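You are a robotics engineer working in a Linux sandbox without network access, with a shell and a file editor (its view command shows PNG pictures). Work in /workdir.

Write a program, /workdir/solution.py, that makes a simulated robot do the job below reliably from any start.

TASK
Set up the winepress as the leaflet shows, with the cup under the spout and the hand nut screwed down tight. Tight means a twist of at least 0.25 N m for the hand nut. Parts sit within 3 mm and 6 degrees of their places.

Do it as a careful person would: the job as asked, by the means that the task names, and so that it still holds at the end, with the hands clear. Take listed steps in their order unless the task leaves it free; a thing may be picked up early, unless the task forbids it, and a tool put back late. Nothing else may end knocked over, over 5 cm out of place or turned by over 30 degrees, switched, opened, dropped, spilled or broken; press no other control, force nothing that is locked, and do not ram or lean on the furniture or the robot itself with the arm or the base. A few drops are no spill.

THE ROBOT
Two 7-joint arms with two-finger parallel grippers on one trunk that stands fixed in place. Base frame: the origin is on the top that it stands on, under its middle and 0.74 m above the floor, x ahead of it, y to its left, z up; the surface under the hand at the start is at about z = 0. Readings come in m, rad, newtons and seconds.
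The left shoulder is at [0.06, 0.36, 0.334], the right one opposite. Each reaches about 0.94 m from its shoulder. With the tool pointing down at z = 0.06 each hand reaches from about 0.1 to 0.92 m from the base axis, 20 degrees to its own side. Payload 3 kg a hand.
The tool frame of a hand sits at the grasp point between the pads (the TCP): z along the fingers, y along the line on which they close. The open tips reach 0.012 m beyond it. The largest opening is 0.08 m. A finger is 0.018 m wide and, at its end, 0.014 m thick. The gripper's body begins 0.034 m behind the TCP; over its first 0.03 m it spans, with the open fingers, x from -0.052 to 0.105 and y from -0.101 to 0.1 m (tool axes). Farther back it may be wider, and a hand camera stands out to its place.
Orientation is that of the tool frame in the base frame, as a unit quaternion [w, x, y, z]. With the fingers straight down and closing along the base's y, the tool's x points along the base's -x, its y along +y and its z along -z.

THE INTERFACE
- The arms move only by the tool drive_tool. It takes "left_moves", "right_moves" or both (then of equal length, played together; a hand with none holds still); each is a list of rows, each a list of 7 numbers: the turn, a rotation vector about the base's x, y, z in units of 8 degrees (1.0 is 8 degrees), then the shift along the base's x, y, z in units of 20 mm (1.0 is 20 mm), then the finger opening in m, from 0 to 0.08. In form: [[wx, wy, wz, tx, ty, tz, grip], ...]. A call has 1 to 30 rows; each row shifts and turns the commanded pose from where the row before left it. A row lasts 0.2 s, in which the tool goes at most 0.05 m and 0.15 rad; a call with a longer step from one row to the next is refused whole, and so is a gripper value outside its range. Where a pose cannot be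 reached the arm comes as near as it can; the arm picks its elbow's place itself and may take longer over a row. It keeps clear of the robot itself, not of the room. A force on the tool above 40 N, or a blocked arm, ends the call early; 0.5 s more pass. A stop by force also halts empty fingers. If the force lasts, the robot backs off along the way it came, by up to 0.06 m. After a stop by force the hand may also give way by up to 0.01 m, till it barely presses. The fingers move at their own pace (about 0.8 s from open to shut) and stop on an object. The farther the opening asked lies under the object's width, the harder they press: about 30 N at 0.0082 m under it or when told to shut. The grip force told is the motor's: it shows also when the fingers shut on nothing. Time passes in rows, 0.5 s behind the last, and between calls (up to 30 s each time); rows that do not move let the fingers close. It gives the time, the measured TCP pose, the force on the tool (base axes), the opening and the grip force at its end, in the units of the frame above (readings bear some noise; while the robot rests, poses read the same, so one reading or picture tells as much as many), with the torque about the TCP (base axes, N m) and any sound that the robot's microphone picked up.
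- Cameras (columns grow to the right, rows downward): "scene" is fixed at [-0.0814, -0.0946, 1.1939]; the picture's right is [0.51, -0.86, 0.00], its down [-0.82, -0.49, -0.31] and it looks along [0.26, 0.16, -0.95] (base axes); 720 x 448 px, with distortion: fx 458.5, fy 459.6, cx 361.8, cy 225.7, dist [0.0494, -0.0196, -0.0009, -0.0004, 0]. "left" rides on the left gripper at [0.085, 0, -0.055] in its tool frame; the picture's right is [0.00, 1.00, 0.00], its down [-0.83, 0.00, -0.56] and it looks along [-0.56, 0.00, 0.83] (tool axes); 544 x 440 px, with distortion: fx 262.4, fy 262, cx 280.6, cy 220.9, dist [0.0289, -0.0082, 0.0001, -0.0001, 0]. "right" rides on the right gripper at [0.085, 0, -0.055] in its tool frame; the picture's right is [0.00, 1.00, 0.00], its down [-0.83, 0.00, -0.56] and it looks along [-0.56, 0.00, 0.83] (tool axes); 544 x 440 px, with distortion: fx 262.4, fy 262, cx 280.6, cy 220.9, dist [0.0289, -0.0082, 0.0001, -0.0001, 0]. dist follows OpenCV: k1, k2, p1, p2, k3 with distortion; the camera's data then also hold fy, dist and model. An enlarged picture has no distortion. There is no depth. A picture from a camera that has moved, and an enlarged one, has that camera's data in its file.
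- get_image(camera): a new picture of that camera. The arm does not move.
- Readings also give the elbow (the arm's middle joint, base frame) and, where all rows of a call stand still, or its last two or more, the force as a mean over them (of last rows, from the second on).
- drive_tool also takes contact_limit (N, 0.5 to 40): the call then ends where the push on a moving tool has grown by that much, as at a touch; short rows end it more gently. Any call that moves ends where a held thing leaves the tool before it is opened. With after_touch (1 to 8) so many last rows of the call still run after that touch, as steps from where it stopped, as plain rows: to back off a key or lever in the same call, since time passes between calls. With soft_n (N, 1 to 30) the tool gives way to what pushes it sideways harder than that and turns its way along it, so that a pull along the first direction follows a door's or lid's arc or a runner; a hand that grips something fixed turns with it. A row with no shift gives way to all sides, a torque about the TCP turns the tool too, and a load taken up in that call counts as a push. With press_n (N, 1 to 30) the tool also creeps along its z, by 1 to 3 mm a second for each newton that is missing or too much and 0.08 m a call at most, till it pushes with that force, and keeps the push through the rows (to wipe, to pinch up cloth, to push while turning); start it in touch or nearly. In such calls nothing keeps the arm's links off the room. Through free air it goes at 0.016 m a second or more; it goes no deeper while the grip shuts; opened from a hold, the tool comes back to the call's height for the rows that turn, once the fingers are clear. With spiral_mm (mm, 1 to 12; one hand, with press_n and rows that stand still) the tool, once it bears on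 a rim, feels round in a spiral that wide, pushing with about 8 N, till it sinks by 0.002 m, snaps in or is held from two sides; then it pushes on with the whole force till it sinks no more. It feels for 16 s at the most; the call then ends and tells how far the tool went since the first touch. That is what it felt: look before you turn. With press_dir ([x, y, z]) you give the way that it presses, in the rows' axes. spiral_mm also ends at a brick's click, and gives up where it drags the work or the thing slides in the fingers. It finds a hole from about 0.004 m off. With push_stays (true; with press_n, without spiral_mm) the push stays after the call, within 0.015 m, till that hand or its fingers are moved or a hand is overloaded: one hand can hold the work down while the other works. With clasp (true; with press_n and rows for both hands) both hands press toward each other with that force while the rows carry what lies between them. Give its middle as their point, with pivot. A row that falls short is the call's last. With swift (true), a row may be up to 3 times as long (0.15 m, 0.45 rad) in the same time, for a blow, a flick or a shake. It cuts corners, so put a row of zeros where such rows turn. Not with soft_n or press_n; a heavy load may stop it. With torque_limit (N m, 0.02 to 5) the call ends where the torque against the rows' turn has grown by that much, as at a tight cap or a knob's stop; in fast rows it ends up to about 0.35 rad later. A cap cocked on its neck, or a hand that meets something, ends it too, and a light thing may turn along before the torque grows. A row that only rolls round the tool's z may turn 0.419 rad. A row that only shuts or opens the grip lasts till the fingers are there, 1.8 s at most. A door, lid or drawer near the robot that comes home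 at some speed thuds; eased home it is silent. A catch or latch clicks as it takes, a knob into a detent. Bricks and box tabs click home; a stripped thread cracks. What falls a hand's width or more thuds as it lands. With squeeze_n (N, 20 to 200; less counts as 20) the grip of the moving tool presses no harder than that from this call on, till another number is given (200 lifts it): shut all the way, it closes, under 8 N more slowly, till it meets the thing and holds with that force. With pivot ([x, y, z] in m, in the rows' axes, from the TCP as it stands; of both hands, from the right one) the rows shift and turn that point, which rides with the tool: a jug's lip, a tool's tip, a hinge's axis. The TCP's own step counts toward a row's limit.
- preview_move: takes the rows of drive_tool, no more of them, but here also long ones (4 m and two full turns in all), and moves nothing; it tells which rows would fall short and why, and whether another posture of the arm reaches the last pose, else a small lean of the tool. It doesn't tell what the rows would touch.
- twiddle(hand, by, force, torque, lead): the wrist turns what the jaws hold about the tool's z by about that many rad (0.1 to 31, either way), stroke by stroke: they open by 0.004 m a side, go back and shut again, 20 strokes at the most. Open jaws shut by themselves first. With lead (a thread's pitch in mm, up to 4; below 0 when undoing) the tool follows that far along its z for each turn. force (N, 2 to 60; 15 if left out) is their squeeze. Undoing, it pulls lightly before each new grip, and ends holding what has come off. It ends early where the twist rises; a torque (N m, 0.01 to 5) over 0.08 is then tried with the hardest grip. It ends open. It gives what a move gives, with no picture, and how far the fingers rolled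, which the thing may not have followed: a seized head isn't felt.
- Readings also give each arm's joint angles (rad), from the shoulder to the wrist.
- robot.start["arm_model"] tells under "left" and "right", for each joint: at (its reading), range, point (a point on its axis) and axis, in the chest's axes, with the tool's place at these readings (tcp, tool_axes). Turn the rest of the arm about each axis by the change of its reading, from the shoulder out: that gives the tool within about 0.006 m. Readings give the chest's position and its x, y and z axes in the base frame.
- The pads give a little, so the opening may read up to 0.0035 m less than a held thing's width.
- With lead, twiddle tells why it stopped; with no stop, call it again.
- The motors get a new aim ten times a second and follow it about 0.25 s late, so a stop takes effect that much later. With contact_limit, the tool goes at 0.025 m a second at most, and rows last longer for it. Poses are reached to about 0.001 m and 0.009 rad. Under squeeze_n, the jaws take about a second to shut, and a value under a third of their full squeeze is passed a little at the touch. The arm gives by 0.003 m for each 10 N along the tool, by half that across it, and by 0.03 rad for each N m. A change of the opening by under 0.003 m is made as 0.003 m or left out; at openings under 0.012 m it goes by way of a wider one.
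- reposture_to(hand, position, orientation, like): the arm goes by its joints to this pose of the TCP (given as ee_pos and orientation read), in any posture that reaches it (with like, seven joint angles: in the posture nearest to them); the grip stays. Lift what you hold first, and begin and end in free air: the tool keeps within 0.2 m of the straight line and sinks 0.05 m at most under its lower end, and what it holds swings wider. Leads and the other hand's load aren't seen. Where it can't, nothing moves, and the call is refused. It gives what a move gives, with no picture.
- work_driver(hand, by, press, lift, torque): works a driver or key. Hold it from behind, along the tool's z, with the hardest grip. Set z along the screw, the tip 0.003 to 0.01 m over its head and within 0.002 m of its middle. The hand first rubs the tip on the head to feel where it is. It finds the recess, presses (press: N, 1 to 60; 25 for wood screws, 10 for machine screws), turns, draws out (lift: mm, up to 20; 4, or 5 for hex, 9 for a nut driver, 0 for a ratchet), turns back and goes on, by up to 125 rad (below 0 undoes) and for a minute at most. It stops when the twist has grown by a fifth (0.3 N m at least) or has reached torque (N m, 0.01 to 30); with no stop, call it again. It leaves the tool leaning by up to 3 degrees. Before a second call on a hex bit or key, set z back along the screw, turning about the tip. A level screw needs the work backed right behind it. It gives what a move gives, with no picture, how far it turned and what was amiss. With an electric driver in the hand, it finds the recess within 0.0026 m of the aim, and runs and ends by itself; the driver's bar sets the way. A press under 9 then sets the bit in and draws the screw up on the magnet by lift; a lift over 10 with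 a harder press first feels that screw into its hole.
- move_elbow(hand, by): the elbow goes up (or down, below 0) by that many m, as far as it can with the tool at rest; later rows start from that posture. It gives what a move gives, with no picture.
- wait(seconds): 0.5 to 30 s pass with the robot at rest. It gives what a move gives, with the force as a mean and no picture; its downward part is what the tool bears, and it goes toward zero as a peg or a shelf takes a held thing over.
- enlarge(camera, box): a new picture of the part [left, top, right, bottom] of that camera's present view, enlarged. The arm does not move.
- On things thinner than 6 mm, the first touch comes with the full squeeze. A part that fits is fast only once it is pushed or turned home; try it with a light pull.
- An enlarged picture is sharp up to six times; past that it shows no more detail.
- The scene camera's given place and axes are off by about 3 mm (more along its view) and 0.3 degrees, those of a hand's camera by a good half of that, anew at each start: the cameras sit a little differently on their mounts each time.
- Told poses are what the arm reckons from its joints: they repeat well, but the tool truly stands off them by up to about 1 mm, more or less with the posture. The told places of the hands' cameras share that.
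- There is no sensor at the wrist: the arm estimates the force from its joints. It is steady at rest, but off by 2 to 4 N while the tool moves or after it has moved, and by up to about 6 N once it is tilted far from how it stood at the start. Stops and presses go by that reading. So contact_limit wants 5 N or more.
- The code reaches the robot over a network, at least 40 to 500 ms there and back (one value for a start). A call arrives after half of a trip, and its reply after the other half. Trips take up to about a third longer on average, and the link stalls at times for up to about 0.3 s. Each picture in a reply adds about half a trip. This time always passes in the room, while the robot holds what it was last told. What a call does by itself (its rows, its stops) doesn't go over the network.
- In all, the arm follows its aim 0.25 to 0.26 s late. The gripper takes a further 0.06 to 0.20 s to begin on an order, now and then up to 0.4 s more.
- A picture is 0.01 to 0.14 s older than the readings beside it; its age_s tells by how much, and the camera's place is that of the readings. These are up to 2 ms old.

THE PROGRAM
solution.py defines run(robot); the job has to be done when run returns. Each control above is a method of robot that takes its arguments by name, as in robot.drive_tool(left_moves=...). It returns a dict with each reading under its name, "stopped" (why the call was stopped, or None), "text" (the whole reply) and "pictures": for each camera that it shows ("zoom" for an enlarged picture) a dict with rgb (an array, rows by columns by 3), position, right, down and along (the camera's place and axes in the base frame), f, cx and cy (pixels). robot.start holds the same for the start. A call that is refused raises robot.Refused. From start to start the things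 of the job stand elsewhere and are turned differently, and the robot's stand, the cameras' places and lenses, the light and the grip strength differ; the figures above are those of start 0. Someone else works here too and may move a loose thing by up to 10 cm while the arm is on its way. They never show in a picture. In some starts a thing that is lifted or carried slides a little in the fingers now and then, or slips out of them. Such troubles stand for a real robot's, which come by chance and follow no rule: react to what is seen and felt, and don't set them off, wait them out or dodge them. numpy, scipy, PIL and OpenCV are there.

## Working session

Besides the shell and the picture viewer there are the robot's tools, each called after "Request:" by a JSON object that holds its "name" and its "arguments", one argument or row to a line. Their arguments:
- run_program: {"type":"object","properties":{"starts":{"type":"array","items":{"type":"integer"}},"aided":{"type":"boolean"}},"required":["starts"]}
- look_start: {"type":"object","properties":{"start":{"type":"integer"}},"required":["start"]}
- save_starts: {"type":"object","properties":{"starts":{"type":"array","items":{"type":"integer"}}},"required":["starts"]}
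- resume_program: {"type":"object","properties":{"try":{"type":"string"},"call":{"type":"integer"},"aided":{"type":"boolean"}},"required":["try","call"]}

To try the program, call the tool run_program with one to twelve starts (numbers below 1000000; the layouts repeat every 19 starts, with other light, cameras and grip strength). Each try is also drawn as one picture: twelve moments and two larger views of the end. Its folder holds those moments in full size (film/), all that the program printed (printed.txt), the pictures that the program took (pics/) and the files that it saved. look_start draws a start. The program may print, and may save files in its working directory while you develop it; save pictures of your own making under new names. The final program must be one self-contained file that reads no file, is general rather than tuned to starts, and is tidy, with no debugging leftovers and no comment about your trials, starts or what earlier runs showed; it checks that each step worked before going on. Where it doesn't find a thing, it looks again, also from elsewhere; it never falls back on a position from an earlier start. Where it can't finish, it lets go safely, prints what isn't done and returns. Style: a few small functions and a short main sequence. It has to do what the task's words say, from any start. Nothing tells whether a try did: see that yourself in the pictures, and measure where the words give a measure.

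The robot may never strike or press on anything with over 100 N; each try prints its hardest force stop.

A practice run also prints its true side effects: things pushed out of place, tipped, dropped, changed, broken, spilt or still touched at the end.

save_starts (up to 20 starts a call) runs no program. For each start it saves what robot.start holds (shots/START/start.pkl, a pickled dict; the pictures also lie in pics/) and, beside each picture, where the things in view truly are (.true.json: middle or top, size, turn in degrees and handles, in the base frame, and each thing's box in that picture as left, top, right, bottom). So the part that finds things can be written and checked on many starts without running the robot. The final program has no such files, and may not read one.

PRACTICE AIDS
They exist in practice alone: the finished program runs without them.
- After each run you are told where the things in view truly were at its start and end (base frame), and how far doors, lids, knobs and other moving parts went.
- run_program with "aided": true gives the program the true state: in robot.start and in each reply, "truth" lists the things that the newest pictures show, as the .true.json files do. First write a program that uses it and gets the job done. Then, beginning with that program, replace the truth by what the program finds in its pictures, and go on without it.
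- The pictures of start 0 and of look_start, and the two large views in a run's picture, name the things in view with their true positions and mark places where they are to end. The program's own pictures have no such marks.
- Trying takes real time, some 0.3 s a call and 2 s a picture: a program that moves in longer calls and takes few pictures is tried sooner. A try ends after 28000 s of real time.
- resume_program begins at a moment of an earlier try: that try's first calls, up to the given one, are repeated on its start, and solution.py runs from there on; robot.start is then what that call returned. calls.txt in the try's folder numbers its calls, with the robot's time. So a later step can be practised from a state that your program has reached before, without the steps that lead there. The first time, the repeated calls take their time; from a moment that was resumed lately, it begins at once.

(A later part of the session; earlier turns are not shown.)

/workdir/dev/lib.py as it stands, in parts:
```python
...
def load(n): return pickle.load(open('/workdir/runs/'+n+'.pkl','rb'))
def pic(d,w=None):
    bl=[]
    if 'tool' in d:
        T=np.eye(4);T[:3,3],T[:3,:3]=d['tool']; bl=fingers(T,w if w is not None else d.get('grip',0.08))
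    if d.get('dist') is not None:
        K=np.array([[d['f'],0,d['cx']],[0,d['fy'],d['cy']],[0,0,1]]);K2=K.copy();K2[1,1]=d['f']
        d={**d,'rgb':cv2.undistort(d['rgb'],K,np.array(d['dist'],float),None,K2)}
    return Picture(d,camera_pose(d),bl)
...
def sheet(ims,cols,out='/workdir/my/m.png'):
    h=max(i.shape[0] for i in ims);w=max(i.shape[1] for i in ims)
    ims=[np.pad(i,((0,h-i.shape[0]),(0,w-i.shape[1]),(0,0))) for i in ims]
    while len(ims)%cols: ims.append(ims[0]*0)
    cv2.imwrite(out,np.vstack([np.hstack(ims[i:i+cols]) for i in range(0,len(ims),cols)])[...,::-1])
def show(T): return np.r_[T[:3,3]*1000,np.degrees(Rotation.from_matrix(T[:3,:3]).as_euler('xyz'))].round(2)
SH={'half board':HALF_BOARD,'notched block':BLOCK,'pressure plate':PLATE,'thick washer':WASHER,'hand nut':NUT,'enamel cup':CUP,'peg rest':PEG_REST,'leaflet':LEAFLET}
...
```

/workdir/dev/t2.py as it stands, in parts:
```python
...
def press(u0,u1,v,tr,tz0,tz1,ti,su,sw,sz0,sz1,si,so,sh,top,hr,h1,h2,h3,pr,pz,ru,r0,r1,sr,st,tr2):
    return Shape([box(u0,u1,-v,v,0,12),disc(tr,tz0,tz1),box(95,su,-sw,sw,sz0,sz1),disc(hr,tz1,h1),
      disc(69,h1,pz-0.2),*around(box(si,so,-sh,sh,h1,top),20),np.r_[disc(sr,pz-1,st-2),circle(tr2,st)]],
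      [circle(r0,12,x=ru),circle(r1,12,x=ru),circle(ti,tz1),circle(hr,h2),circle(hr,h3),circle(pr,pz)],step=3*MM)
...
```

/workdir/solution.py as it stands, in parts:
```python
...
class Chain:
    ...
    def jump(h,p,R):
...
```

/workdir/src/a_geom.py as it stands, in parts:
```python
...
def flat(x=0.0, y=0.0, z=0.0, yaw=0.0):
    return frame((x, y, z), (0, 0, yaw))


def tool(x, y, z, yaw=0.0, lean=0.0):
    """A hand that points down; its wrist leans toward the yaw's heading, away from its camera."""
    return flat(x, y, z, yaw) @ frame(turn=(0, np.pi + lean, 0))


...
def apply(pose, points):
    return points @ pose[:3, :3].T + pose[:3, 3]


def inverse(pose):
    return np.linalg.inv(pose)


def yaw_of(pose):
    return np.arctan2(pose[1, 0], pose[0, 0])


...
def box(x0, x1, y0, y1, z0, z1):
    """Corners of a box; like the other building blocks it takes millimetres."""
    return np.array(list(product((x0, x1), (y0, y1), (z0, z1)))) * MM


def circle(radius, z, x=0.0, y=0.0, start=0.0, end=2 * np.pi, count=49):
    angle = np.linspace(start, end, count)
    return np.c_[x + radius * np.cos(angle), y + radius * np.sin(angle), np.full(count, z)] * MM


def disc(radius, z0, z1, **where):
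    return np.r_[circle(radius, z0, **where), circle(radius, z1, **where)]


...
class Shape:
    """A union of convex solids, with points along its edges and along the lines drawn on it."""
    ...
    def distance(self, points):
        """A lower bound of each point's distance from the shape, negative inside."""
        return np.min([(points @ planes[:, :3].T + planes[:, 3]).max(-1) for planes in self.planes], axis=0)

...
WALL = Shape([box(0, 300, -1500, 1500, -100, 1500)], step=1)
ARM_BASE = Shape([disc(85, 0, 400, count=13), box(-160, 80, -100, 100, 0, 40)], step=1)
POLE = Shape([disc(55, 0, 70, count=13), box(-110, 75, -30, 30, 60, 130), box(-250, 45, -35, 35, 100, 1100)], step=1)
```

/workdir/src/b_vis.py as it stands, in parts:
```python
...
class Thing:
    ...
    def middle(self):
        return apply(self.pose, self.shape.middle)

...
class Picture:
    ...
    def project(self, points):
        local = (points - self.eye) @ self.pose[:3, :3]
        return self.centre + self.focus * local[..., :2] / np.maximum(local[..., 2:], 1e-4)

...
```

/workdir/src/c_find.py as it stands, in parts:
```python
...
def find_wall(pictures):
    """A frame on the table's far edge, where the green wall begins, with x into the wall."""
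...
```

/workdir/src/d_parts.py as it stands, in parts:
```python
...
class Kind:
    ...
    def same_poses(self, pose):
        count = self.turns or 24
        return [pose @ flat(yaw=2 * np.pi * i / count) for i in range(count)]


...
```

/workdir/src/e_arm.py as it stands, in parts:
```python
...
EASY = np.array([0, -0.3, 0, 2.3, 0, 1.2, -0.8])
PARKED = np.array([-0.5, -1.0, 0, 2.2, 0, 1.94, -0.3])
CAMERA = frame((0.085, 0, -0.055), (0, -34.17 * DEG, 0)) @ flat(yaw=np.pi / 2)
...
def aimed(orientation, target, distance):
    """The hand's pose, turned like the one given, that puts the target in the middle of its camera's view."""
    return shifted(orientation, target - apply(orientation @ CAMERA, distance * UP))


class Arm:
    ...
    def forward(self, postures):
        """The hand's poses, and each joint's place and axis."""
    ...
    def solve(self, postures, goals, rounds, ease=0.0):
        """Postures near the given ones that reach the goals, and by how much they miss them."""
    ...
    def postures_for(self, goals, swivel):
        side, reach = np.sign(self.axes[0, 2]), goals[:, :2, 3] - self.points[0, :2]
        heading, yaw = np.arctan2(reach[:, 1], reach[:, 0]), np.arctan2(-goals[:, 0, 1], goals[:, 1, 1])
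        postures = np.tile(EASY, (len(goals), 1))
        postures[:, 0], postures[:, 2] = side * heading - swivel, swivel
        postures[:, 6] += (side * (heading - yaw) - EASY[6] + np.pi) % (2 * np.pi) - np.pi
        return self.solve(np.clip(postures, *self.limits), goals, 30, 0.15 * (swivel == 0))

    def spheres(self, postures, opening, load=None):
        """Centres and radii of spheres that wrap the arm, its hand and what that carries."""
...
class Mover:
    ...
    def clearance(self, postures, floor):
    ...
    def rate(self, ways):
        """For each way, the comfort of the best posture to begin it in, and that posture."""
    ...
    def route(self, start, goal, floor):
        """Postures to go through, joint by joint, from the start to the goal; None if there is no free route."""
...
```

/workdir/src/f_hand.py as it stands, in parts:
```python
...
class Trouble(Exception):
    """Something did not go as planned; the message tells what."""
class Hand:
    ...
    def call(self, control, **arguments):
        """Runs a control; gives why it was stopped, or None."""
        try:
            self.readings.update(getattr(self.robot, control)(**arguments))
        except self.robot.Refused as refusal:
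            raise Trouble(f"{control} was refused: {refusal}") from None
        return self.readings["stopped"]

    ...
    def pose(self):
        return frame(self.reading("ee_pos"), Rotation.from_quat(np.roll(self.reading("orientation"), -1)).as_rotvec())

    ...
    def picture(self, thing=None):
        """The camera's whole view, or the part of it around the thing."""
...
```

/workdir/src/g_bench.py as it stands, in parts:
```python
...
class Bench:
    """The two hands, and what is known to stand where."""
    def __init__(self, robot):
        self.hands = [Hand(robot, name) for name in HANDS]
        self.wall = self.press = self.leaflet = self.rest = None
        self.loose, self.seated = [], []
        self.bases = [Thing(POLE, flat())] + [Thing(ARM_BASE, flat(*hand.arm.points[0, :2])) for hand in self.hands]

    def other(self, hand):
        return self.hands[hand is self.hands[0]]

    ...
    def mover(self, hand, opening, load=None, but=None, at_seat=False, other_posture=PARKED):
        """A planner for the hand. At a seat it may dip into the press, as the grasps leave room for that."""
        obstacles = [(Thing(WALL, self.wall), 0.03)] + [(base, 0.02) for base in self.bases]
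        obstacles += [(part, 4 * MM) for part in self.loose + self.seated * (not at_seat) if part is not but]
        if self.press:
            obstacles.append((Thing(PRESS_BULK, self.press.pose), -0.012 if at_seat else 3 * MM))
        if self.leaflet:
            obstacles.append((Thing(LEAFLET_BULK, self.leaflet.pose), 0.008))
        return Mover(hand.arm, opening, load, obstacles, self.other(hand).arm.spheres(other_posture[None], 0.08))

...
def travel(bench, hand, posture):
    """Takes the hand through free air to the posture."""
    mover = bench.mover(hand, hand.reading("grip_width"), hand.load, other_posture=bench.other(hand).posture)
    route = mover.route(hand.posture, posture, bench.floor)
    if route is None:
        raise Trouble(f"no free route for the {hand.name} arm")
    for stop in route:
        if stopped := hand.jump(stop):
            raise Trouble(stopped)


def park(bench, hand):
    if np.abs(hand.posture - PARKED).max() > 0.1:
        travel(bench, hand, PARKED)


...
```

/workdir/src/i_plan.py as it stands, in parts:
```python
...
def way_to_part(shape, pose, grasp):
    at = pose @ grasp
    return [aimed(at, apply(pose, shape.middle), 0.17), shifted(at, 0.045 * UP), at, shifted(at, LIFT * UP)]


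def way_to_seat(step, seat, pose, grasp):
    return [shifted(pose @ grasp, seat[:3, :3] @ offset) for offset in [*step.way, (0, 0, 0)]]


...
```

```bash
cd /workdir; cat >> dev/lib.py <<'EOF'
NAMES={id(v):k for k,v in list(globals().items()) if isinstance(v,Shape)}
class R_: pass
def bench_of(s):
    L=pickle.load(open('/workdir/dev/layouts.pkl','rb'))
    r=R_(); r.start=pickle.load(open(f'/workdir/shots/{s}/start.pkl','rb'))
    b=Bench(r); l=L[s]; b.wall=l['wall']; b.press=Thing(PRESS,l['press'] if s!=10 else flat(0.395,-0.05,0,-np.pi/2))
    for n,p in l['things']:
        if n=='leaflet': b.leaflet=Thing(LEAFLET,p)
        elif n!='peg rest': b.loose.append(Thing(SH[n],p))
    return b
def why(m,way):
    out=[]
    for sw in (0,0.9,-0.9):
        q,miss=m.arm.postures_for(np.array(way[:1]),sw)
        if miss[0]>MM: out.append('noIK'); continue
        tr=[q[0]];worst=0
        for a,b in zip(way,way[1:]):
            n=int(gap(a,b)/0.04)+1
            for k in range(1,n+1):
                g=b.copy();g[:3,3]=(a+k/n*(b-a))[:3,3]
                q,miss=m.arm.solve(q,g[None],3);tr.append(q[0]);worst=max(worst,miss[0])
        tr=np.array(tr); sl=np.minimum(tr-m.arm.limits[0],m.arm.limits[1]-tr).min(0)
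        c,r=m.arm.spheres(tr,m.opening,m.load)
        rooms=[((t.distance(c)-r-be),NAMES[id(t.shape)]) for t,be in m.obstacles]
        d,w=cKDTree(m.other_arm[0][0]).query(c,3); rooms.append(((d-m.other_arm[1][w]).min(-1)-r-0.04,'other')); rooms.append((c[...,2]-r+5*MM,'floor'))
        ro,n=min(rooms,key=lambda x:x[0].min())
        out.append(f'miss{worst*1000:.0f} q{sl.argmin()+1}:{sl.min():.2f} {n}:{ro.min()*1000:.0f}@{ro.min(0).argmin()}')
    return ' | '.join(out)
EOF
cat > dev/t14.py <<'EOF'
exec(open('dev/lib.py').read())
for s,xy in ((0,(0.23,0.33)),(0,(0.17,-0.18)),(0,(0.19,-0.01)),(0,(0.18,0.18)),(5,(0.07,-0.12))):
    b=bench_of(s); part=min(b.loose,key=lambda p:np.linalg.norm(p.middle[:2]-xy)); step=next(x for x in STEPS if x.kind.shape is part.shape); print(s,step.name,show(part.pose))
    for h in b.hands:
        m=b.mover(h,min(step.kind.width+0.024,0.08),but=part)
        for gi,g in enumerate(step.grasps):
            for p in step.kind.same_poses(part.pose):
                print('  ',h.name,gi,round(np.degrees(yaw_of(p@g@flat(yaw=np.pi)))),why(m,way_to_part(part.shape,p,g)))
b=bench_of(5);step=STEPS[0];seat=b.press.pose@step.seats[0]
for h in b.hands:
    for g in step.grasps: print(why(b.mover(h,0.07,at_seat=True),way_to_seat(step,seat,seat,g)))
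print(b.hands[0].arm.limits,b.hands[0].arm.points)
EOF
export OMP_NUM_THREADS=1 OPENBLAS_NUM_THREADS=1; python dev/t14.py
```

```text
0 half boards [240.23 359.62   0.     0.     0.   161.  ]
   left 0 161 noIK | noIK | noIK
   left 1 -19 miss0 q4:0.00 ARM_BASE:-15@44 | miss0 q4:0.01 ARM_BASE:-15@45 | miss0 q4:0.02 ARM_BASE:-17@44
   right 0 161 miss0 q2:0.71 ARM_BASE:-122@39 | miss0 q2:0.60 ARM_BASE:-122@39 | miss0 q2:0.51 ARM_BASE:-122@39
   right 1 -19 miss0 q2:0.77 ARM_BASE:-3@34 | miss0 q7:0.46 PRESS_BULK:-23@44 | miss0 q2:0.65 POLE:-89@36
0 lower blocks [ 174. -176.    0.    0.    0. -133.]
   left 0 -133 miss0 q2:1.03 POLE:-86@44 | miss0 q2:0.85 ARM_BASE:-62@39 | miss0 q1:0.61 POLE:-117@37
   left 0 47 miss0 q7:0.57 POLE:-7@44 | miss0 q7:0.00 PRESS_BULK:-17@41 | miss0 q4:0.71 POLE:-71@37
   left 1 -133 miss0 q4:0.79 POLE:-71@44 | miss0 q4:0.83 POLE:-7@42 | miss0 q1:0.67 POLE:-101@37
   left 1 47 miss0 q7:0.27 POLE:-92@44 | noIK | miss0 q7:0.34 POLE:-86@44
   right 0 -133 noIK | noIK | noIK
   right 0 47 miss0 q4:0.03 ARM_BASE:-6@44 | miss0 q4:0.04 ARM_BASE:-4@44 | miss0 q4:0.04 POLE:-7@45
   right 1 -133 noIK | noIK | noIK
   right 1 47 noIK | noIK | noIK
0 lower blocks [ 186.   -8.    0.    0.    0. -121.]
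   left 0 -121 miss0 q4:0.50 POLE:-62@42 | miss0 q4:0.53 POLE:-38@1 | miss0 q4:0.49 POLE:-99@42
   left 0 59 miss0 q4:0.20 ARM_BASE:-29@45 | miss0 q4:0.21 ARM_BASE:-29@45 | miss343 q1:0.00 PRESS_BULK:-55@1
   left 1 -121 miss0 q4:0.26 POLE:-50@42 | miss0 q4:0.26 POLE:-26@0 | miss0 q4:0.26 POLE:-83@42
   left 1 59 miss228 q7:0.00 POLE:-52@42 | noIK | noIK
   right 0 -121 miss62 q4:0.00 POLE:-38@1 | miss137 q4:0.00 POLE:-41@0 | miss0 q5:0.14 POLE:-38@1
   right 0 59 miss0 q4:0.53 POLE:-19@45 | miss0 q4:0.53 PRESS_BULK:-13@0 | miss0 q4:0.54 POLE:-56@45
   right 1 -121 miss0 q4:0.08 POLE:-26@1 | miss6 q4:0.09 POLE:-29@41 | miss43 q7:0.00 POLE:-69@41
   right 1 59 miss0 q4:0.20 POLE:-28@41 | miss0 q4:0.20 POLE:-26@41 | miss0 q4:0.20 POLE:-64@45
0 hand nut [ 183.  176.    0.    0.    0. -128.]
   left 0 -98 noIK | noIK | noIK
   left 0 -38 noIK | noIK | noIK
   left 0 22 noIK | noIK | noIK
   left 0 82 noIK | noIK | noIK
   left 0 142 noIK | noIK | noIK
   left 0 -158 noIK | noIK | noIK
   right 0 -98 miss0 q7:0.48 POLE:-36@45 | miss0 q4:0.86 PRESS_BULK:-0@40 | noIK
   right 0 -38 miss0 q7:0.34 POLE:-88@45 | noIK | miss0 q7:0.51 POLE:-92@37
   right 0 22 miss0 q4:0.79 POLE:-55@45 | miss0 q7:0.56 ARM_BASE:-10@14 | miss0 q1:0.69 POLE:-92@37
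   right 0 82 miss0 q4:0.78 POLE:-48@45 | miss0 q4:0.82 PRESS_BULK:-0@40 | miss0 q1:0.70 POLE:-92@37
   right 0 142 miss0 q4:0.80 POLE:-44@45 | miss0 q4:0.84 PRESS_BULK:-0@40 | miss0 q1:0.71 POLE:-92@37
   right 0 -158 miss0 q4:0.82 POLE:-42@45 | miss0 q4:0.86 ARM_BASE:-10@2 | miss0 q1:0.71 POLE:-92@37
5 lower blocks [  74. -123.    0.    0.    0.  -30.]
   left 0 -30 miss0 q4:0.78 POLE:-68@44 | miss0 q4:0.77 POLE:-27@40 | miss0 q1:0.58 POLE:-90@37
   left 0 150 miss0 q4:0.48 POLE:-89@38 | miss0 q4:0.53 POLE:-89@40 | miss0 q1:0.20 POLE:-101@38
   left 1 -30 miss0 q4:0.56 POLE:-103@42 | miss0 q4:0.59 POLE:-80@40 | miss0 q1:0.43 POLE:-112@44
   left 1 150 miss0 q4:0.50 POLE:-110@40 | miss0 q4:0.52 POLE:-105@40 | miss0 q1:0.30 POLE:-110@42
   right 0 -30 noIK | noIK | noIK
   right 0 150 noIK | noIK | miss0 q4:0.02 POLE:-60@25
   right 1 -30 noIK | noIK | noIK
   right 1 150 noIK | noIK | noIK
miss0 q7:0.14 POLE:-111@44 | noIK | noIK
miss0 q4:0.81 POLE:-104@44 | miss0 q4:0.87 POLE:-61@42 | miss0 q1:0.56 POLE:-112@44
noIK | noIK | noIK
noIK | noIK | noIK
[[-2.8623 -1.7279 -2.8623  0.1047 -2.8623 -0.576  -3.6477]
 [ 2.8623  1.7279  2.8623  3.0369  2.8623  3.1241  2.0769]] [[0.0601 0.36   0.3341]
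 [0.0601 0.36   0.3341]
 [0.0157 0.3771 0.6465]
 [0.0835 0.3315 0.6586]
 [0.406  0.1197 0.5855]
 [0.406  0.1197 0.5855]
 [0.48   0.072  0.4785]]
```

```bash
cd /workdir; ls runs/010_start0/film runs/010_start0/pics runs/010_start5/film; python -c "
from PIL import Image
import glob
for f in sorted(glob.glob('runs/010_start0/film/*'))[:3]+['runs/010_start0/film.png']: print(f,Image.open(f).size)"
```

```text
runs/010_start0/film:
00_0s.png
01_0s.png
02_5s.png
03_5s.png
04_10s.png
05_10s.png
06_16s.png
07_16s.png
08_22s.png
09_22s.png
10_27s.png
11_27s.png

runs/010_start0/pics:
000_left.json
000_left.png
000_right.json
000_right.png
000_scene.json
000_scene.png
003_zoom.json
003_zoom.png
004_right.json
004_right.png
006_zoom.json
006_zoom.png
007_zoom.json
007_zoom.png
008_zoom.json
008_zoom.png
009_zoom.json
009_zoom.png
010_zoom.json
010_zoom.png
011_zoom.json
011_zoom.png
012_left.json
012_left.png
013_zoom.json
013_zoom.png
014_zoom.json
014_zoom.png
016_zoom.json
016_zoom.png
017_zoom.json
017_zoom.png
018_zoom.json
018_zoom.png
019_zoom.json
019_zoom.png
020_zoom.json
020_zoom.png
023_zoom.json
023_zoom.png
025_zoom.json
025_zoom.png
028_zoom.json
028_zoom.png
030_zoom.json
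030_zoom.png

runs/010_start5/film:
00_0s.png
01_0s.png
02_5s.png
03_5s.png
04_5s.png
05_5s.png
06_12s.png
07_12s.png
08_12s.png
09_12s.png
10_17s.png
11_17s.png
runs/010_start0/film/00_0s.png (640, 400)
runs/010_start0/film/01_0s.png (640, 400)
runs/010_start0/film/02_5s.png (640, 400)
runs/010_start0/film.png (1280, 1000)
```

View /workdir/runs/010_start5/film.png

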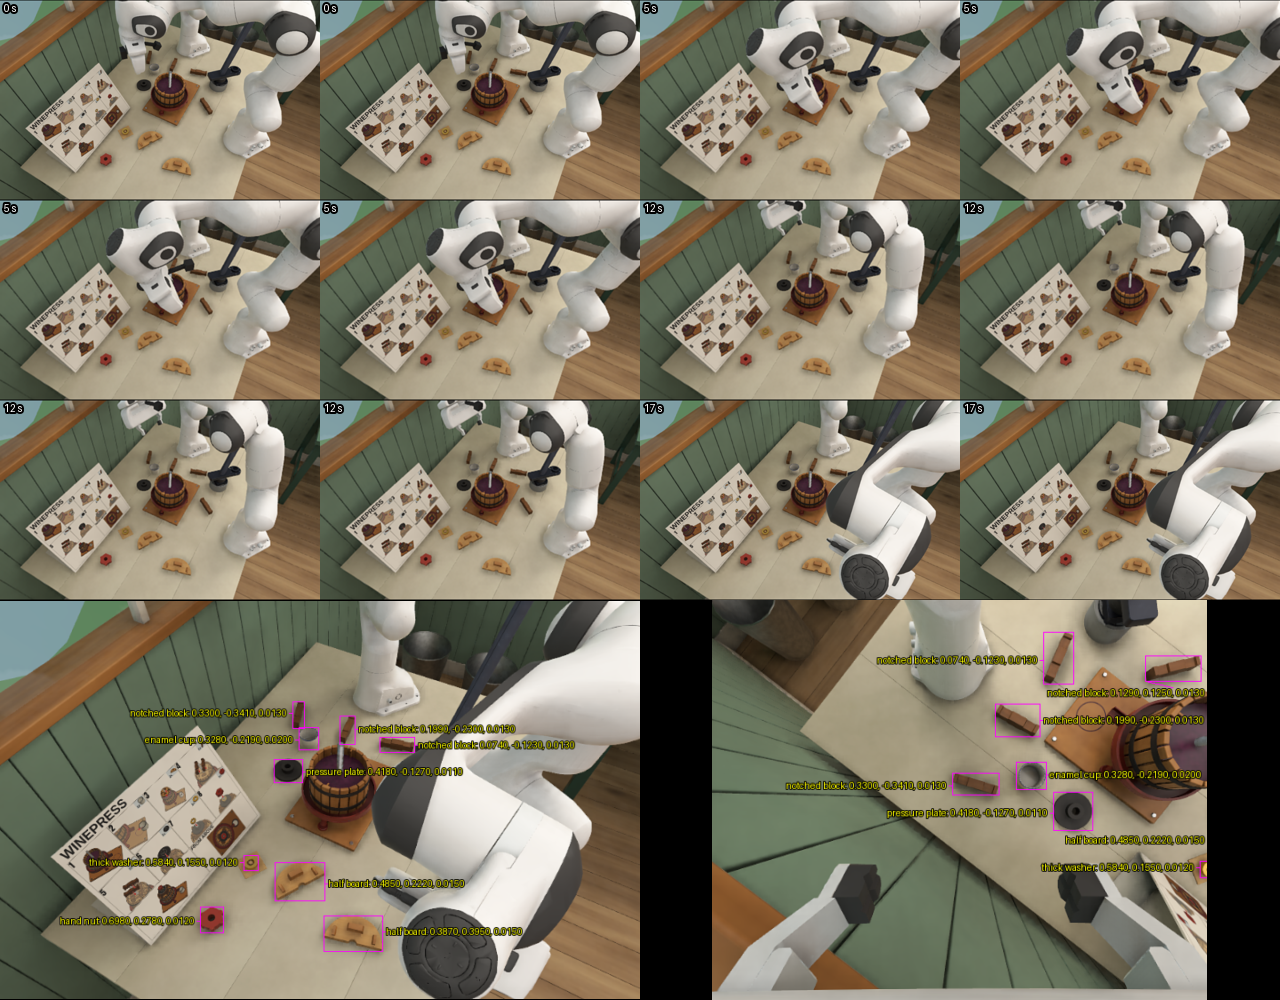

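```bash
cd /workdir; cat > dev/x1.py <<'EOF'

import pickle
def run(robot):
    b=Bench(robot); out={}
    b.wall=find_wall([h.picture() for h in b.hands])
    for h in b.hands:
        try: park(b,h)
        except Trouble as e: print(e)
    for h in b.hands: park(b,h); print(h.name,h.posture,h.pose[:3,3],h.readings['t'])
    def keep(n,h):
        p=h.picture(); out[n]=dict(p.data,tool=(h.pose[:3,3],h.pose[:3,:3]))
        d=inverse(h.pose@CAMERA)@p.pose
        print(n,h.readings['t'],(d[:3,3]*1000).round(2),np.degrees(Rotation.from_matrix(d[:3,:3]).as_rotvec()).round(2),p.data.get('age_s'),(p.eye*1000).round(2))
    out['scene']=robot.enlarge(camera='scene',box=[0,0,720,448])['pictures']['zoom']
    print(list(robot.enlarge(camera='left',box=[0,0,544,440])))
    for h,sg in zip(b.hands,(1,-1)):
        park(b,b.other(h))
        for k,(tgt,az,lean,dist) in enumerate((((0,0,0.15),60*sg,20,0.5),((-0.05,0,0.5),35*sg,50,0.5),((0,0,0.1),0,10,0.45))):
            T=aimed(tool(0,0,0,az*DEG,lean*DEG),np.array(tgt),dist)
            T=aimed(tool(0,0,0,(az+180)*DEG,-lean*DEG),np.array(tgt),dist) if 0 else T
            best_=None
            for TT in (T,aimed(tool(0,0,0,az*DEG,(lean+68)*DEG),np.array(tgt),dist),aimed(tool(0,0,0,(az+180)*DEG,-lean*DEG),np.array(tgt),dist)):
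                cam=TT@CAMERA
                if cam[0,3]<0.1: continue
                c,q=b.mover(h,0.08).rate([[TT]])
                print(h.name,k,cam[:3,3].round(2),c)
                if np.isfinite(c[0]) and best_ is None: best_=q[0]
            if best_ is None: continue
            try: travel(b,h,best_)
            except Trouble as e: print(e); continue
            keep(f'{h.name}{k}',h)
            if k==0:
                h.call('wait',seconds=0.5); keep('w1',h); h.call('wait',seconds=1); keep('w2',h)
    h=b.hands[1]
    c,q=b.mover(h,0.08).rate([[tool(0.3,0.05,0.36)]]); travel(b,h,q[0])
    for name,rows in (('back',[[0,0,0,-1,0,0,0.08]]*20),('down-back',[[0,0,0,-5,0,0,0.08],[0,0,0,0,0,-15,0.08]]+[[0,0,0,-1,0,0,0.08]]*12),('to left base',[[0,0,0,-3,15,0,0.08],[0,0,0,0,0,-15,0.08]]+[[0,0,0,-1,0,0,0.08]]*12)):
        print(name,robot.preview_move(right_moves=rows)['text'][:900])
    pickle.dump(out,open('x1.pkl','wb'))
EOF
cat src/[a-z]_*.py dev/x1.py > solution.py
```

```text
(no output)
```

Request:
{"name": "run_program", "arguments": {
  "starts": [0]
}}

```text
start 0: the program ran to its end; ended at 19 s after 15 calls; force stops 0; side effects: none; picture: runs/011_start0/film.png
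truly, at the start (base frame, m): half board middle [0.229, 0.327, 0.015], turned 161.0 degrees; notched block middle [0.237, -0.387, 0.013], turned 15.0 degrees; notched block middle [0.174, -0.176, 0.013], turned -133.0 degrees; half board middle [0.395, 0.409, 0.015], turned -84.0 degrees; notched block middle [0.186, -0.008, 0.013], turned -121.0 degrees; notched block middle [0.313, -0.257, 0.013], turned -47.0 degrees; pressure plate middle [0.501, 0.234, 0.011], turned -69.0 degrees; thick washer middle [0.505, 0.411, 0.012], turned -87.0 degrees; enamel cup middle [0.642, 0.068, 0.02], turned 127.0 degrees; hand nut middle [0.183, 0.176, 0.012], turned -128.0 degrees; peg rest middle [0.505, 0.411, 0.007], turned -87.0 degrees; leaflet middle [0.694, 0.404, 0.133], turned -86.0 degrees
truly, at the end (base frame, m): half board middle [0.229, 0.327, 0.015], turned 161.0 degrees; notched block middle [0.237, -0.387, 0.013], turned 15.0 degrees; notched block middle [0.174, -0.176, 0.013], turned -133.0 degrees; half board middle [0.395, 0.409, 0.015], turned -84.0 degrees; notched block middle [0.186, -0.008, 0.013], turned -121.0 degrees; notched block middle [0.313, -0.257, 0.013], turned -47.0 degrees; pressure plate middle [0.501, 0.234, 0.011], turned -69.0 degrees; thick washer middle [0.505, 0.411, 0.012], turned -87.0 degrees; enamel cup middle [0.642, 0.068, 0.02], turned 127.0 degrees; hand nut middle [0.183, 0.176, 0.012], turned -128.0 degrees
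left [-0.473 -1.    -0.01   2.199 -0.009  1.939 -0.284] [0.2312 0.4538 0.5838] 5.6
right [-0.476 -1.    -0.009  2.199 -0.007  1.943 -0.281] [ 0.2306 -0.4532  0.5835] 10.1
['stopped', 'text', '1.02 times; it has an f, cx and cy of its own', 'pictures']
left 0 [0.2  0.35 0.45] [-inf]
left 0 [0.2  0.35 0.44] [-inf]
left 1 [0.36 0.29 0.55] [1.87156655]
left 1 [0.36 0.29 0.55] [1.91029398]
reposture_to was refused: it found no way there; nothing moved
left 2 [0.31 0.   0.42] [1.92269487]
left 2 [ 0.31 -0.    0.42] [1.9075912]
no free route for the left arm
right 0 [ 0.2  -0.35  0.45] [-inf]
right 0 [ 0.2  -0.35  0.44] [-inf]
right 1 [ 0.36 -0.29  0.55] [1.87169533]
right 1 [ 0.36 -0.29  0.55] [1.91031888]
reposture_to was refused: it found no way there; nothing moved
right 2 [0.31 0.   0.42] [1.92274019]
right 2 [ 0.31 -0.    0.42] [1.90762231]
no free route for the right arm
back right hand would fall short: row 17, 18, 19, 20 (row 17: the arm would meet the robot's body; short by 0.015 m and 0.0 rad; no clear posture reaches the last pose from here; it does with the tool turned by [0.0, -0.524, 0.0] rad about the base axes)
down-back right hand would fall short: row 9, 10, 11, 12, 13, 14 (row 9: the arm would meet the robot's body; short by 0.007 m and 0.0 rad; no clear posture reaches the last pose from here)
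to left base right hand would fall short: row 1, 2, 3, 4, 5, 6, 7, 8, 9, 10, 11, 12, 13, 14 (row 1: the arm would meet the other arm; short by 0.038 m and 0.0 rad; no clear posture reaches the last pose from here)
```

```bash
cd /workdir; cat runs/011_start0/calls.txt | cut -c1-330; cat > dev/t15.py <<'EOF'
exec(open('dev/lib.py').read())
b=bench_of(0); b.press=None; h=b.hands[0]
for P in (PARKED,[-0.3,-0.7,0,1.5,0,1.9,-0.3],[-0.3,-0.5,0,1.5,0,1.9,-0.3],[-0.3,-0.6,0,1.3,0,2.2,-0.3],[-0.3,-0.6,0,1.6,0,1.2,-0.3]):
    T,p,a=h.arm.forward(np.array([P],float)); print(P,show(T[0]),p[0,3],p[0,5])
T=aimed(tool(0,0,0,0,10*DEG),np.array((0,0,0.1)),0.45); print(show(T))
m=b.mover(h,0.08); c,q=m.rate([[T]]); print(c,q,m.clearance(q,0.29),m.clearance(PARKED[None],0.29))
print(m.route(PARKED,q[0],0.29))
print(m.clearance(PARKED+np.linspace(0,1,11)[:,None]*(q[0]-PARKED),0.29))
EOF
export OMP_NUM_THREADS=1 OPENBLAS_NUM_THREADS=1; python dev/t15.py
```

```text
1 0.2 s enlarge
2 0.8 s enlarge
3 3.4 s reposture_to
4 5.6 s reposture_to
5 7.5 s reposture_to
6 10.1 s reposture_to
7 10.5 s enlarge
8 11.1 s enlarge
9 16.1 s reposture_to
10 17.3 s reposture_to
11 17.7 s preview_move
12 18.1 s preview_move
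13 18.4 s preview_move
[-0.5  -1.    0.    2.2   0.    1.94 -0.3 ] [ 231.11  453.58  583.57  179.97    0.09 -168.55] [-0.1343  0.254   0.5744] [0.1536 0.4112 0.7904]
[-0.3, -0.7, 0, 1.5, 0, 1.9, -0.3] [294.56 432.63 806.26 172.04  24.1  178.29] [-0.0743  0.3186  0.6291] [0.134  0.383  0.9557]
[-0.3, -0.5, 0, 1.5, 0, 1.9, -0.3] [379.48 458.89 748.05 175.83  13.22 179.51] [-0.0156  0.3368  0.6511] [0.2505 0.419  0.9279]
[-0.3, -0.6, 0, 1.3, 0, 2.2, -0.3] [259.59 421.81 808.53 175.83  13.22 179.51] [-0.0455  0.3275  0.6416] [0.1306 0.3819 0.9884]
[-0.3, -0.6, 0, 1.6, 0, 1.2, -0.3] [430.01 474.52 867.84 157.9   50.57 169.45] [-0.0455  0.3275  0.6416] [0.2207 0.4098 0.9185]
[-110.09    0.    441.63  180.    -10.    180.  ]
[-inf] [[0. 0. 0. 0. 0. 0. 0.]] [0.05] [0.0167]
[[ 0.  -0.3  0.   2.3  0.   1.2 -0.8]
 [ 0.   0.   0.   0.   0.   0.   0. ]]
[0.0167 0.0053 0.0043 0.0205 0.0348 0.0472 0.05   0.05   0.05   0.05   0.05  ]
```

```bash
cd /workdir; python - <<'EOF'
import re
p='src/e_arm.py'; s=open(p).read()
s=s.replace("PARKED = np.array([-0.5, -1.0, 0, 2.2, 0, 1.94, -0.3])","PARKED = np.array([-0.3, -0.6, 0, 1.45, 0, 2.2, -0.8])")
open(p,'w').write(s)
p='src/g_bench.py'; s=open(p).read()
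s=s.replace("""    for stop in route:
        if stopped := hand.jump(stop):
            raise Trouble(stopped)
""","""    for a, b in zip([hand.posture, *route], route):
        count = int(np.abs(b - a)[:6].max() / 1.1) + 1
        for share in np.arange(1, count + 1) / count:
            if stopped := hand.jump(a + share * (b - a)):
                raise Trouble(stopped)
""")
open(p,'w').write(s)
EOF
cat > dev/x1.py <<'EOF'

import pickle
def run(robot):
    b=Bench(robot); out={}
    b.wall=find_wall([h.picture() for h in b.hands])
    for h in b.hands:
        try: park(b,h)
        except Trouble as e: print(e)
    for h in b.hands: park(b,h); print(h.name,h.posture,h.pose[:3,3],h.readings['t'])
    def keep(n,h):
        p=h.picture(); out[n]=dict(p.data,tool=(h.pose[:3,3],h.pose[:3,:3]))
        d=inverse(h.pose@CAMERA)@p.pose
        print(n,h.readings['t'],(d[:3,3]*1000).round(2),np.degrees(Rotation.from_matrix(d[:3,:3]).as_rotvec()).round(2),p.data.get('age_s'),(p.eye*1000).round(2))
    out['scene']=robot.enlarge(camera='scene',box=[0,0,720,448])['pictures']['zoom']
    for h,sg in zip(b.hands,(1,-1)):
        park(b,b.other(h))
        for k,(tgt,az,lean,dist) in enumerate((((0,0,0.15),-120*sg,-10,0.55),((-0.05,0,0.5),-140*sg,-45,0.55),((0,0,0.1),-170*sg,0,0.55))):
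            T=aimed(tool(0,0,0,az*DEG,lean*DEG),np.array(tgt),dist)
            c,q=b.mover(h,0.08).rate([[T]])
            print(h.name,k,T[:3,3].round(2),c)
            if np.isinf(c[0]): continue
            try: travel(b,h,q[0])
            except Trouble as e: print(e); continue
            keep(f'{h.name}{k}',h)
            if k==0:
                h.call('wait',seconds=0.5); keep('w1',h); h.call('wait',seconds=1); keep('w2',h)
    h=b.hands[1]
    c,q=b.mover(h,0.08).rate([[tool(0.3,0.05,0.36)]]); travel(b,h,q[0])
    for name,rows in (('to left base',[[0,0,0,0,15,0,0.08],[0,0,0,0,0,-15,0.08]]+[[0,0,0,-0.5,0,0,0.08]]*20),):
        print(name,robot.preview_move(right_moves=rows)['text'][:900])
    pickle.dump(out,open('x1.pkl','wb'))
EOF
cat src/[a-z]_*.py dev/x1.py > solution.py
```

```text
(no output)
```

Request:
{"name": "run_program", "arguments": {
  "starts": [0]
}}

```text
start 0: the program ran to its end; ended at 71 s after 42 calls; force stops 0; side effects: none; picture: runs/012_start0/film.png
truly, at the start (base frame, m): half board middle [0.229, 0.327, 0.015], turned 161.0 degrees; notched block middle [0.237, -0.387, 0.013], turned 15.0 degrees; notched block middle [0.174, -0.176, 0.013], turned -133.0 degrees; half board middle [0.395, 0.409, 0.015], turned -84.0 degrees; notched block middle [0.186, -0.008, 0.013], turned -121.0 degrees; notched block middle [0.313, -0.257, 0.013], turned -47.0 degrees; pressure plate middle [0.501, 0.234, 0.011], turned -69.0 degrees; thick washer middle [0.505, 0.411, 0.012], turned -87.0 degrees; enamel cup middle [0.642, 0.068, 0.02], turned 127.0 degrees; hand nut middle [0.183, 0.176, 0.012], turned -128.0 degrees; peg rest middle [0.505, 0.411, 0.007], turned -87.0 degrees; leaflet middle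 [0.694, 0.404, 0.133], turned -86.0 degrees
truly, at the end (base frame, m): half board middle [0.229, 0.327, 0.015], turned 161.0 degrees; notched block middle [0.237, -0.387, 0.013], turned 15.0 degrees; notched block middle [0.174, -0.176, 0.013], turned -133.0 degrees; half board middle [0.395, 0.409, 0.015], turned -84.0 degrees; notched block middle [0.186, -0.008, 0.013], turned -121.0 degrees; notched block middle [0.313, -0.257, 0.013], turned -47.0 degrees; pressure plate middle [0.501, 0.234, 0.011], turned -69.0 degrees; thick washer middle [0.505, 0.411, 0.012], turned -87.0 degrees; enamel cup middle [0.642, 0.068, 0.02], turned 127.0 degrees; hand nut middle [0.183, 0.176, 0.012], turned -128.0 degrees
left [-0.283 -0.602 -0.009  1.452 -0.003  2.197 -0.796] [0.2797 0.4283 0.759 ] 4.0
right [-0.281 -0.6   -0.009  1.452 -0.005  2.199 -0.792] [ 0.2796 -0.4288  0.7587] 7.0
left 0 [0.14 0.25 0.51] [1.98258853]
left0 11.6 [ 1.43 -0.35 -0.5 ] [-0.04 -0.   -0.12] 0.068 [193.5 331.4 544.5]
w1 13.5 [ 1.72 -0.12 -0.69] [-0.03 -0.05 -0.06] 0.076 [193.5 331.5 544.6]
w2 16.0 [ 1.72 -0.12 -0.69] [-0.03 -0.05 -0.06] 0.088 [193.5 331.5 544.6]
left 1 [0.29 0.28 0.62] [1.91831582]
left1 23.0 [ 2.06  0.41 -1.86] [ 0.32 -0.02  0.1 ] 0.077 [366.  346.8 603.6]
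left 2 [0.22 0.04 0.5 ] [1.92005825]
left2 30.2 [ 0.48 -0.98 -1.45] [0.18 0.26 0.24] 0.097 [305.8  53.3 555.7]
right 0 [ 0.14 -0.25  0.51] [1.98257444]
right0 42.2 [0.46 1.06 0.22] [-0.08 -0.11  0.17] 0.085 [ 191.6 -331.   544.9]
w1 44.1 [-0.12  0.83 -0.16] [-0.07 -0.04  0.08] 0.079 [ 191.7 -331.   545. ]
w2 46.6 [-0.12  0.83 -0.16] [-0.07 -0.04  0.08] 0.095 [ 191.7 -331.   545. ]
right 1 [ 0.29 -0.28  0.62] [1.9183464]
right1 53.8 [-0.14  0.84  0.45] [ 0.05 -0.07  0.03] 0.064 [ 363.7 -346.6  603.4]
right 2 [ 0.22 -0.04  0.5 ] [1.92010801]
right2 61.1 [-0.83  0.36 -0.26] [0.02 0.05 0.  ] 0.071 [303.4 -52.6 555.4]
to left base right hand would fall short: row 5, 6, 7, 8, 9, 10, 11, 12, 13, 14, 15, 16, 17, 18, 19, 20, 21, 22 (row 5: the arm would meet the other arm; short by 0.006 m and 0.0 rad; no clear posture reaches the last pose from here)
```

```bash
cd /workdir; cat > dev/t16.py <<'EOF'
exec(open('dev/lib.py').read())
E=load('012_start0/x1'); b=bench_of(0)
POLE2=Shape([disc(42,0,62,count=17),box(-45,45,-25,25,62,110), np.r_[disc(17,100,100,x=-60,count=9),disc(17,1000,1000,x=-200,count=9)]],step=8*MM)
ims=[]
for k in ('left0','left1','left2','right0','right1','right2'):
    p=pic(E[k]); im=p.rgb.astype(np.uint8).copy()
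    for z in np.arange(0,1.0,0.1):
        for x,col in ((0,(255,0,0)),(-0.1,(0,255,0)),(-0.2,(0,0,255))):
            u=p.project(np.array([x,0,z])); cv2.circle(im,(int(u[0]),int(u[1])),2,col,-1)
    ims.append(im)
sheet(ims,3)
EOF
export OMP_NUM_THREADS=1 OPENBLAS_NUM_THREADS=1; python dev/t16.py
```

```text
(no output)
```

View /workdir/my/m.png

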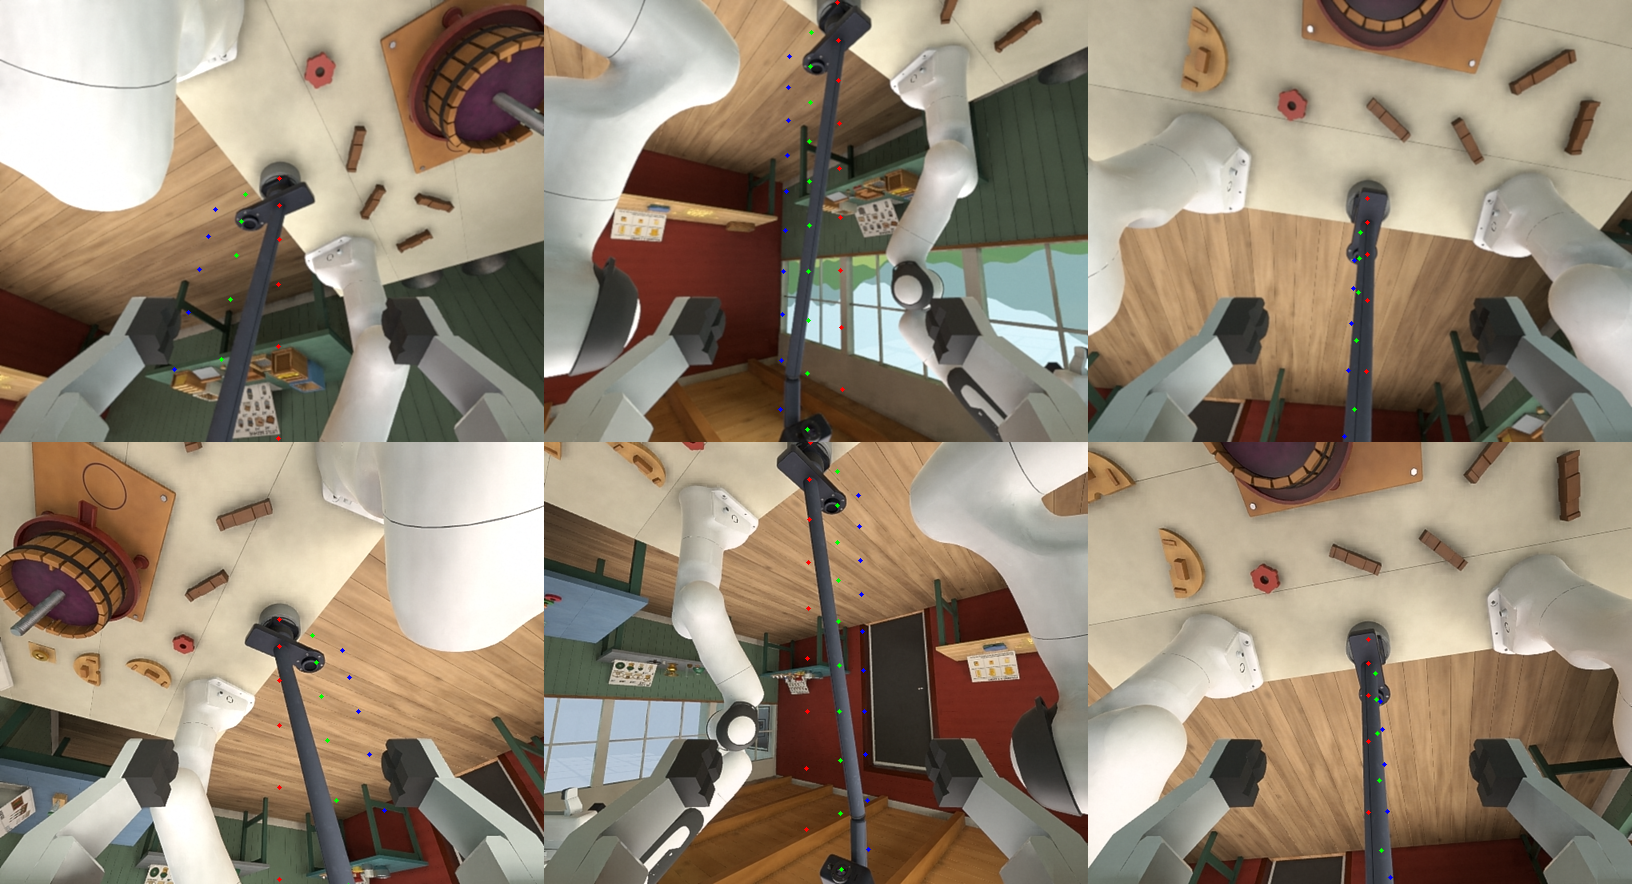

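```bash
cd /workdir; python - <<'EOF'
p='src/a_geom.py'; s=open(p).read()
i=s.index("ARM_BASE = ")
s=s[:i]+'''ARM_BASE = Shape([np.r_[disc(72, 0, 30, count=13), circle(58, 140, count=13), box(-155, -60, -95, 95, 0, 25),
                        box(-130, -60, -55, 55, 25, 85)],
                  disc(60, 140, 390, count=13), box(-125, 125, -55, 55, 270, 390)], step=1)
POLE = Shape([disc(48, 0, 70, count=13), box(-125, 68, -25, 25, 65, 120),
              np.r_[circle(19, 100, x=-5, count=9), circle(19, 1100, x=-205, count=9)]], step=1)
'''
open(p,'w').write(s)
p='src/g_bench.py'; s=open(p).read()
s=s.replace("""        self.bases = [Thing(POLE, flat())] + [Thing(ARM_BASE, flat(*hand.arm.points[0, :2])) for hand in self.hands]
""","""        feet = [hand.arm.points[0, :2] for hand in self.hands]
        self.bases = [Thing(POLE, flat())] + [Thing(ARM_BASE, flat(x, y, 0, np.sign(y) * np.pi / 2)) for x, y in feet]
""").replace("[(base, 0.02) for base in self.bases]","[(base, 0.008) for base in self.bases]")
open(p,'w').write(s)
EOF
cat > dev/t16.py <<'EOF'
exec(open('dev/lib.py').read())
E=load('012_start0/x1'); b=bench_of(0)
ims=[]
for k in ('left1','left2','right0','right1','right2','scene'):
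    p=pic(E[k]); im=p.rgb.astype(np.uint8).copy()
    for t in b.bases:
        for so in t.shape.solids:
            pts=apply(t.pose,so)
            if ((pts-p.eye)@p.pose[:3,2]).min()>0.02: cv2.polylines(im,[cv2.convexHull(p.project(pts).astype(np.int32))],True,(255,0,0),1)
    ims.append(im[:,-544:] if k=='scene' else im)
sheet(ims,3)
EOF
export OMP_NUM_THREADS=1 OPENBLAS_NUM_THREADS=1; python dev/t16.py
```

```text
(no output)
```

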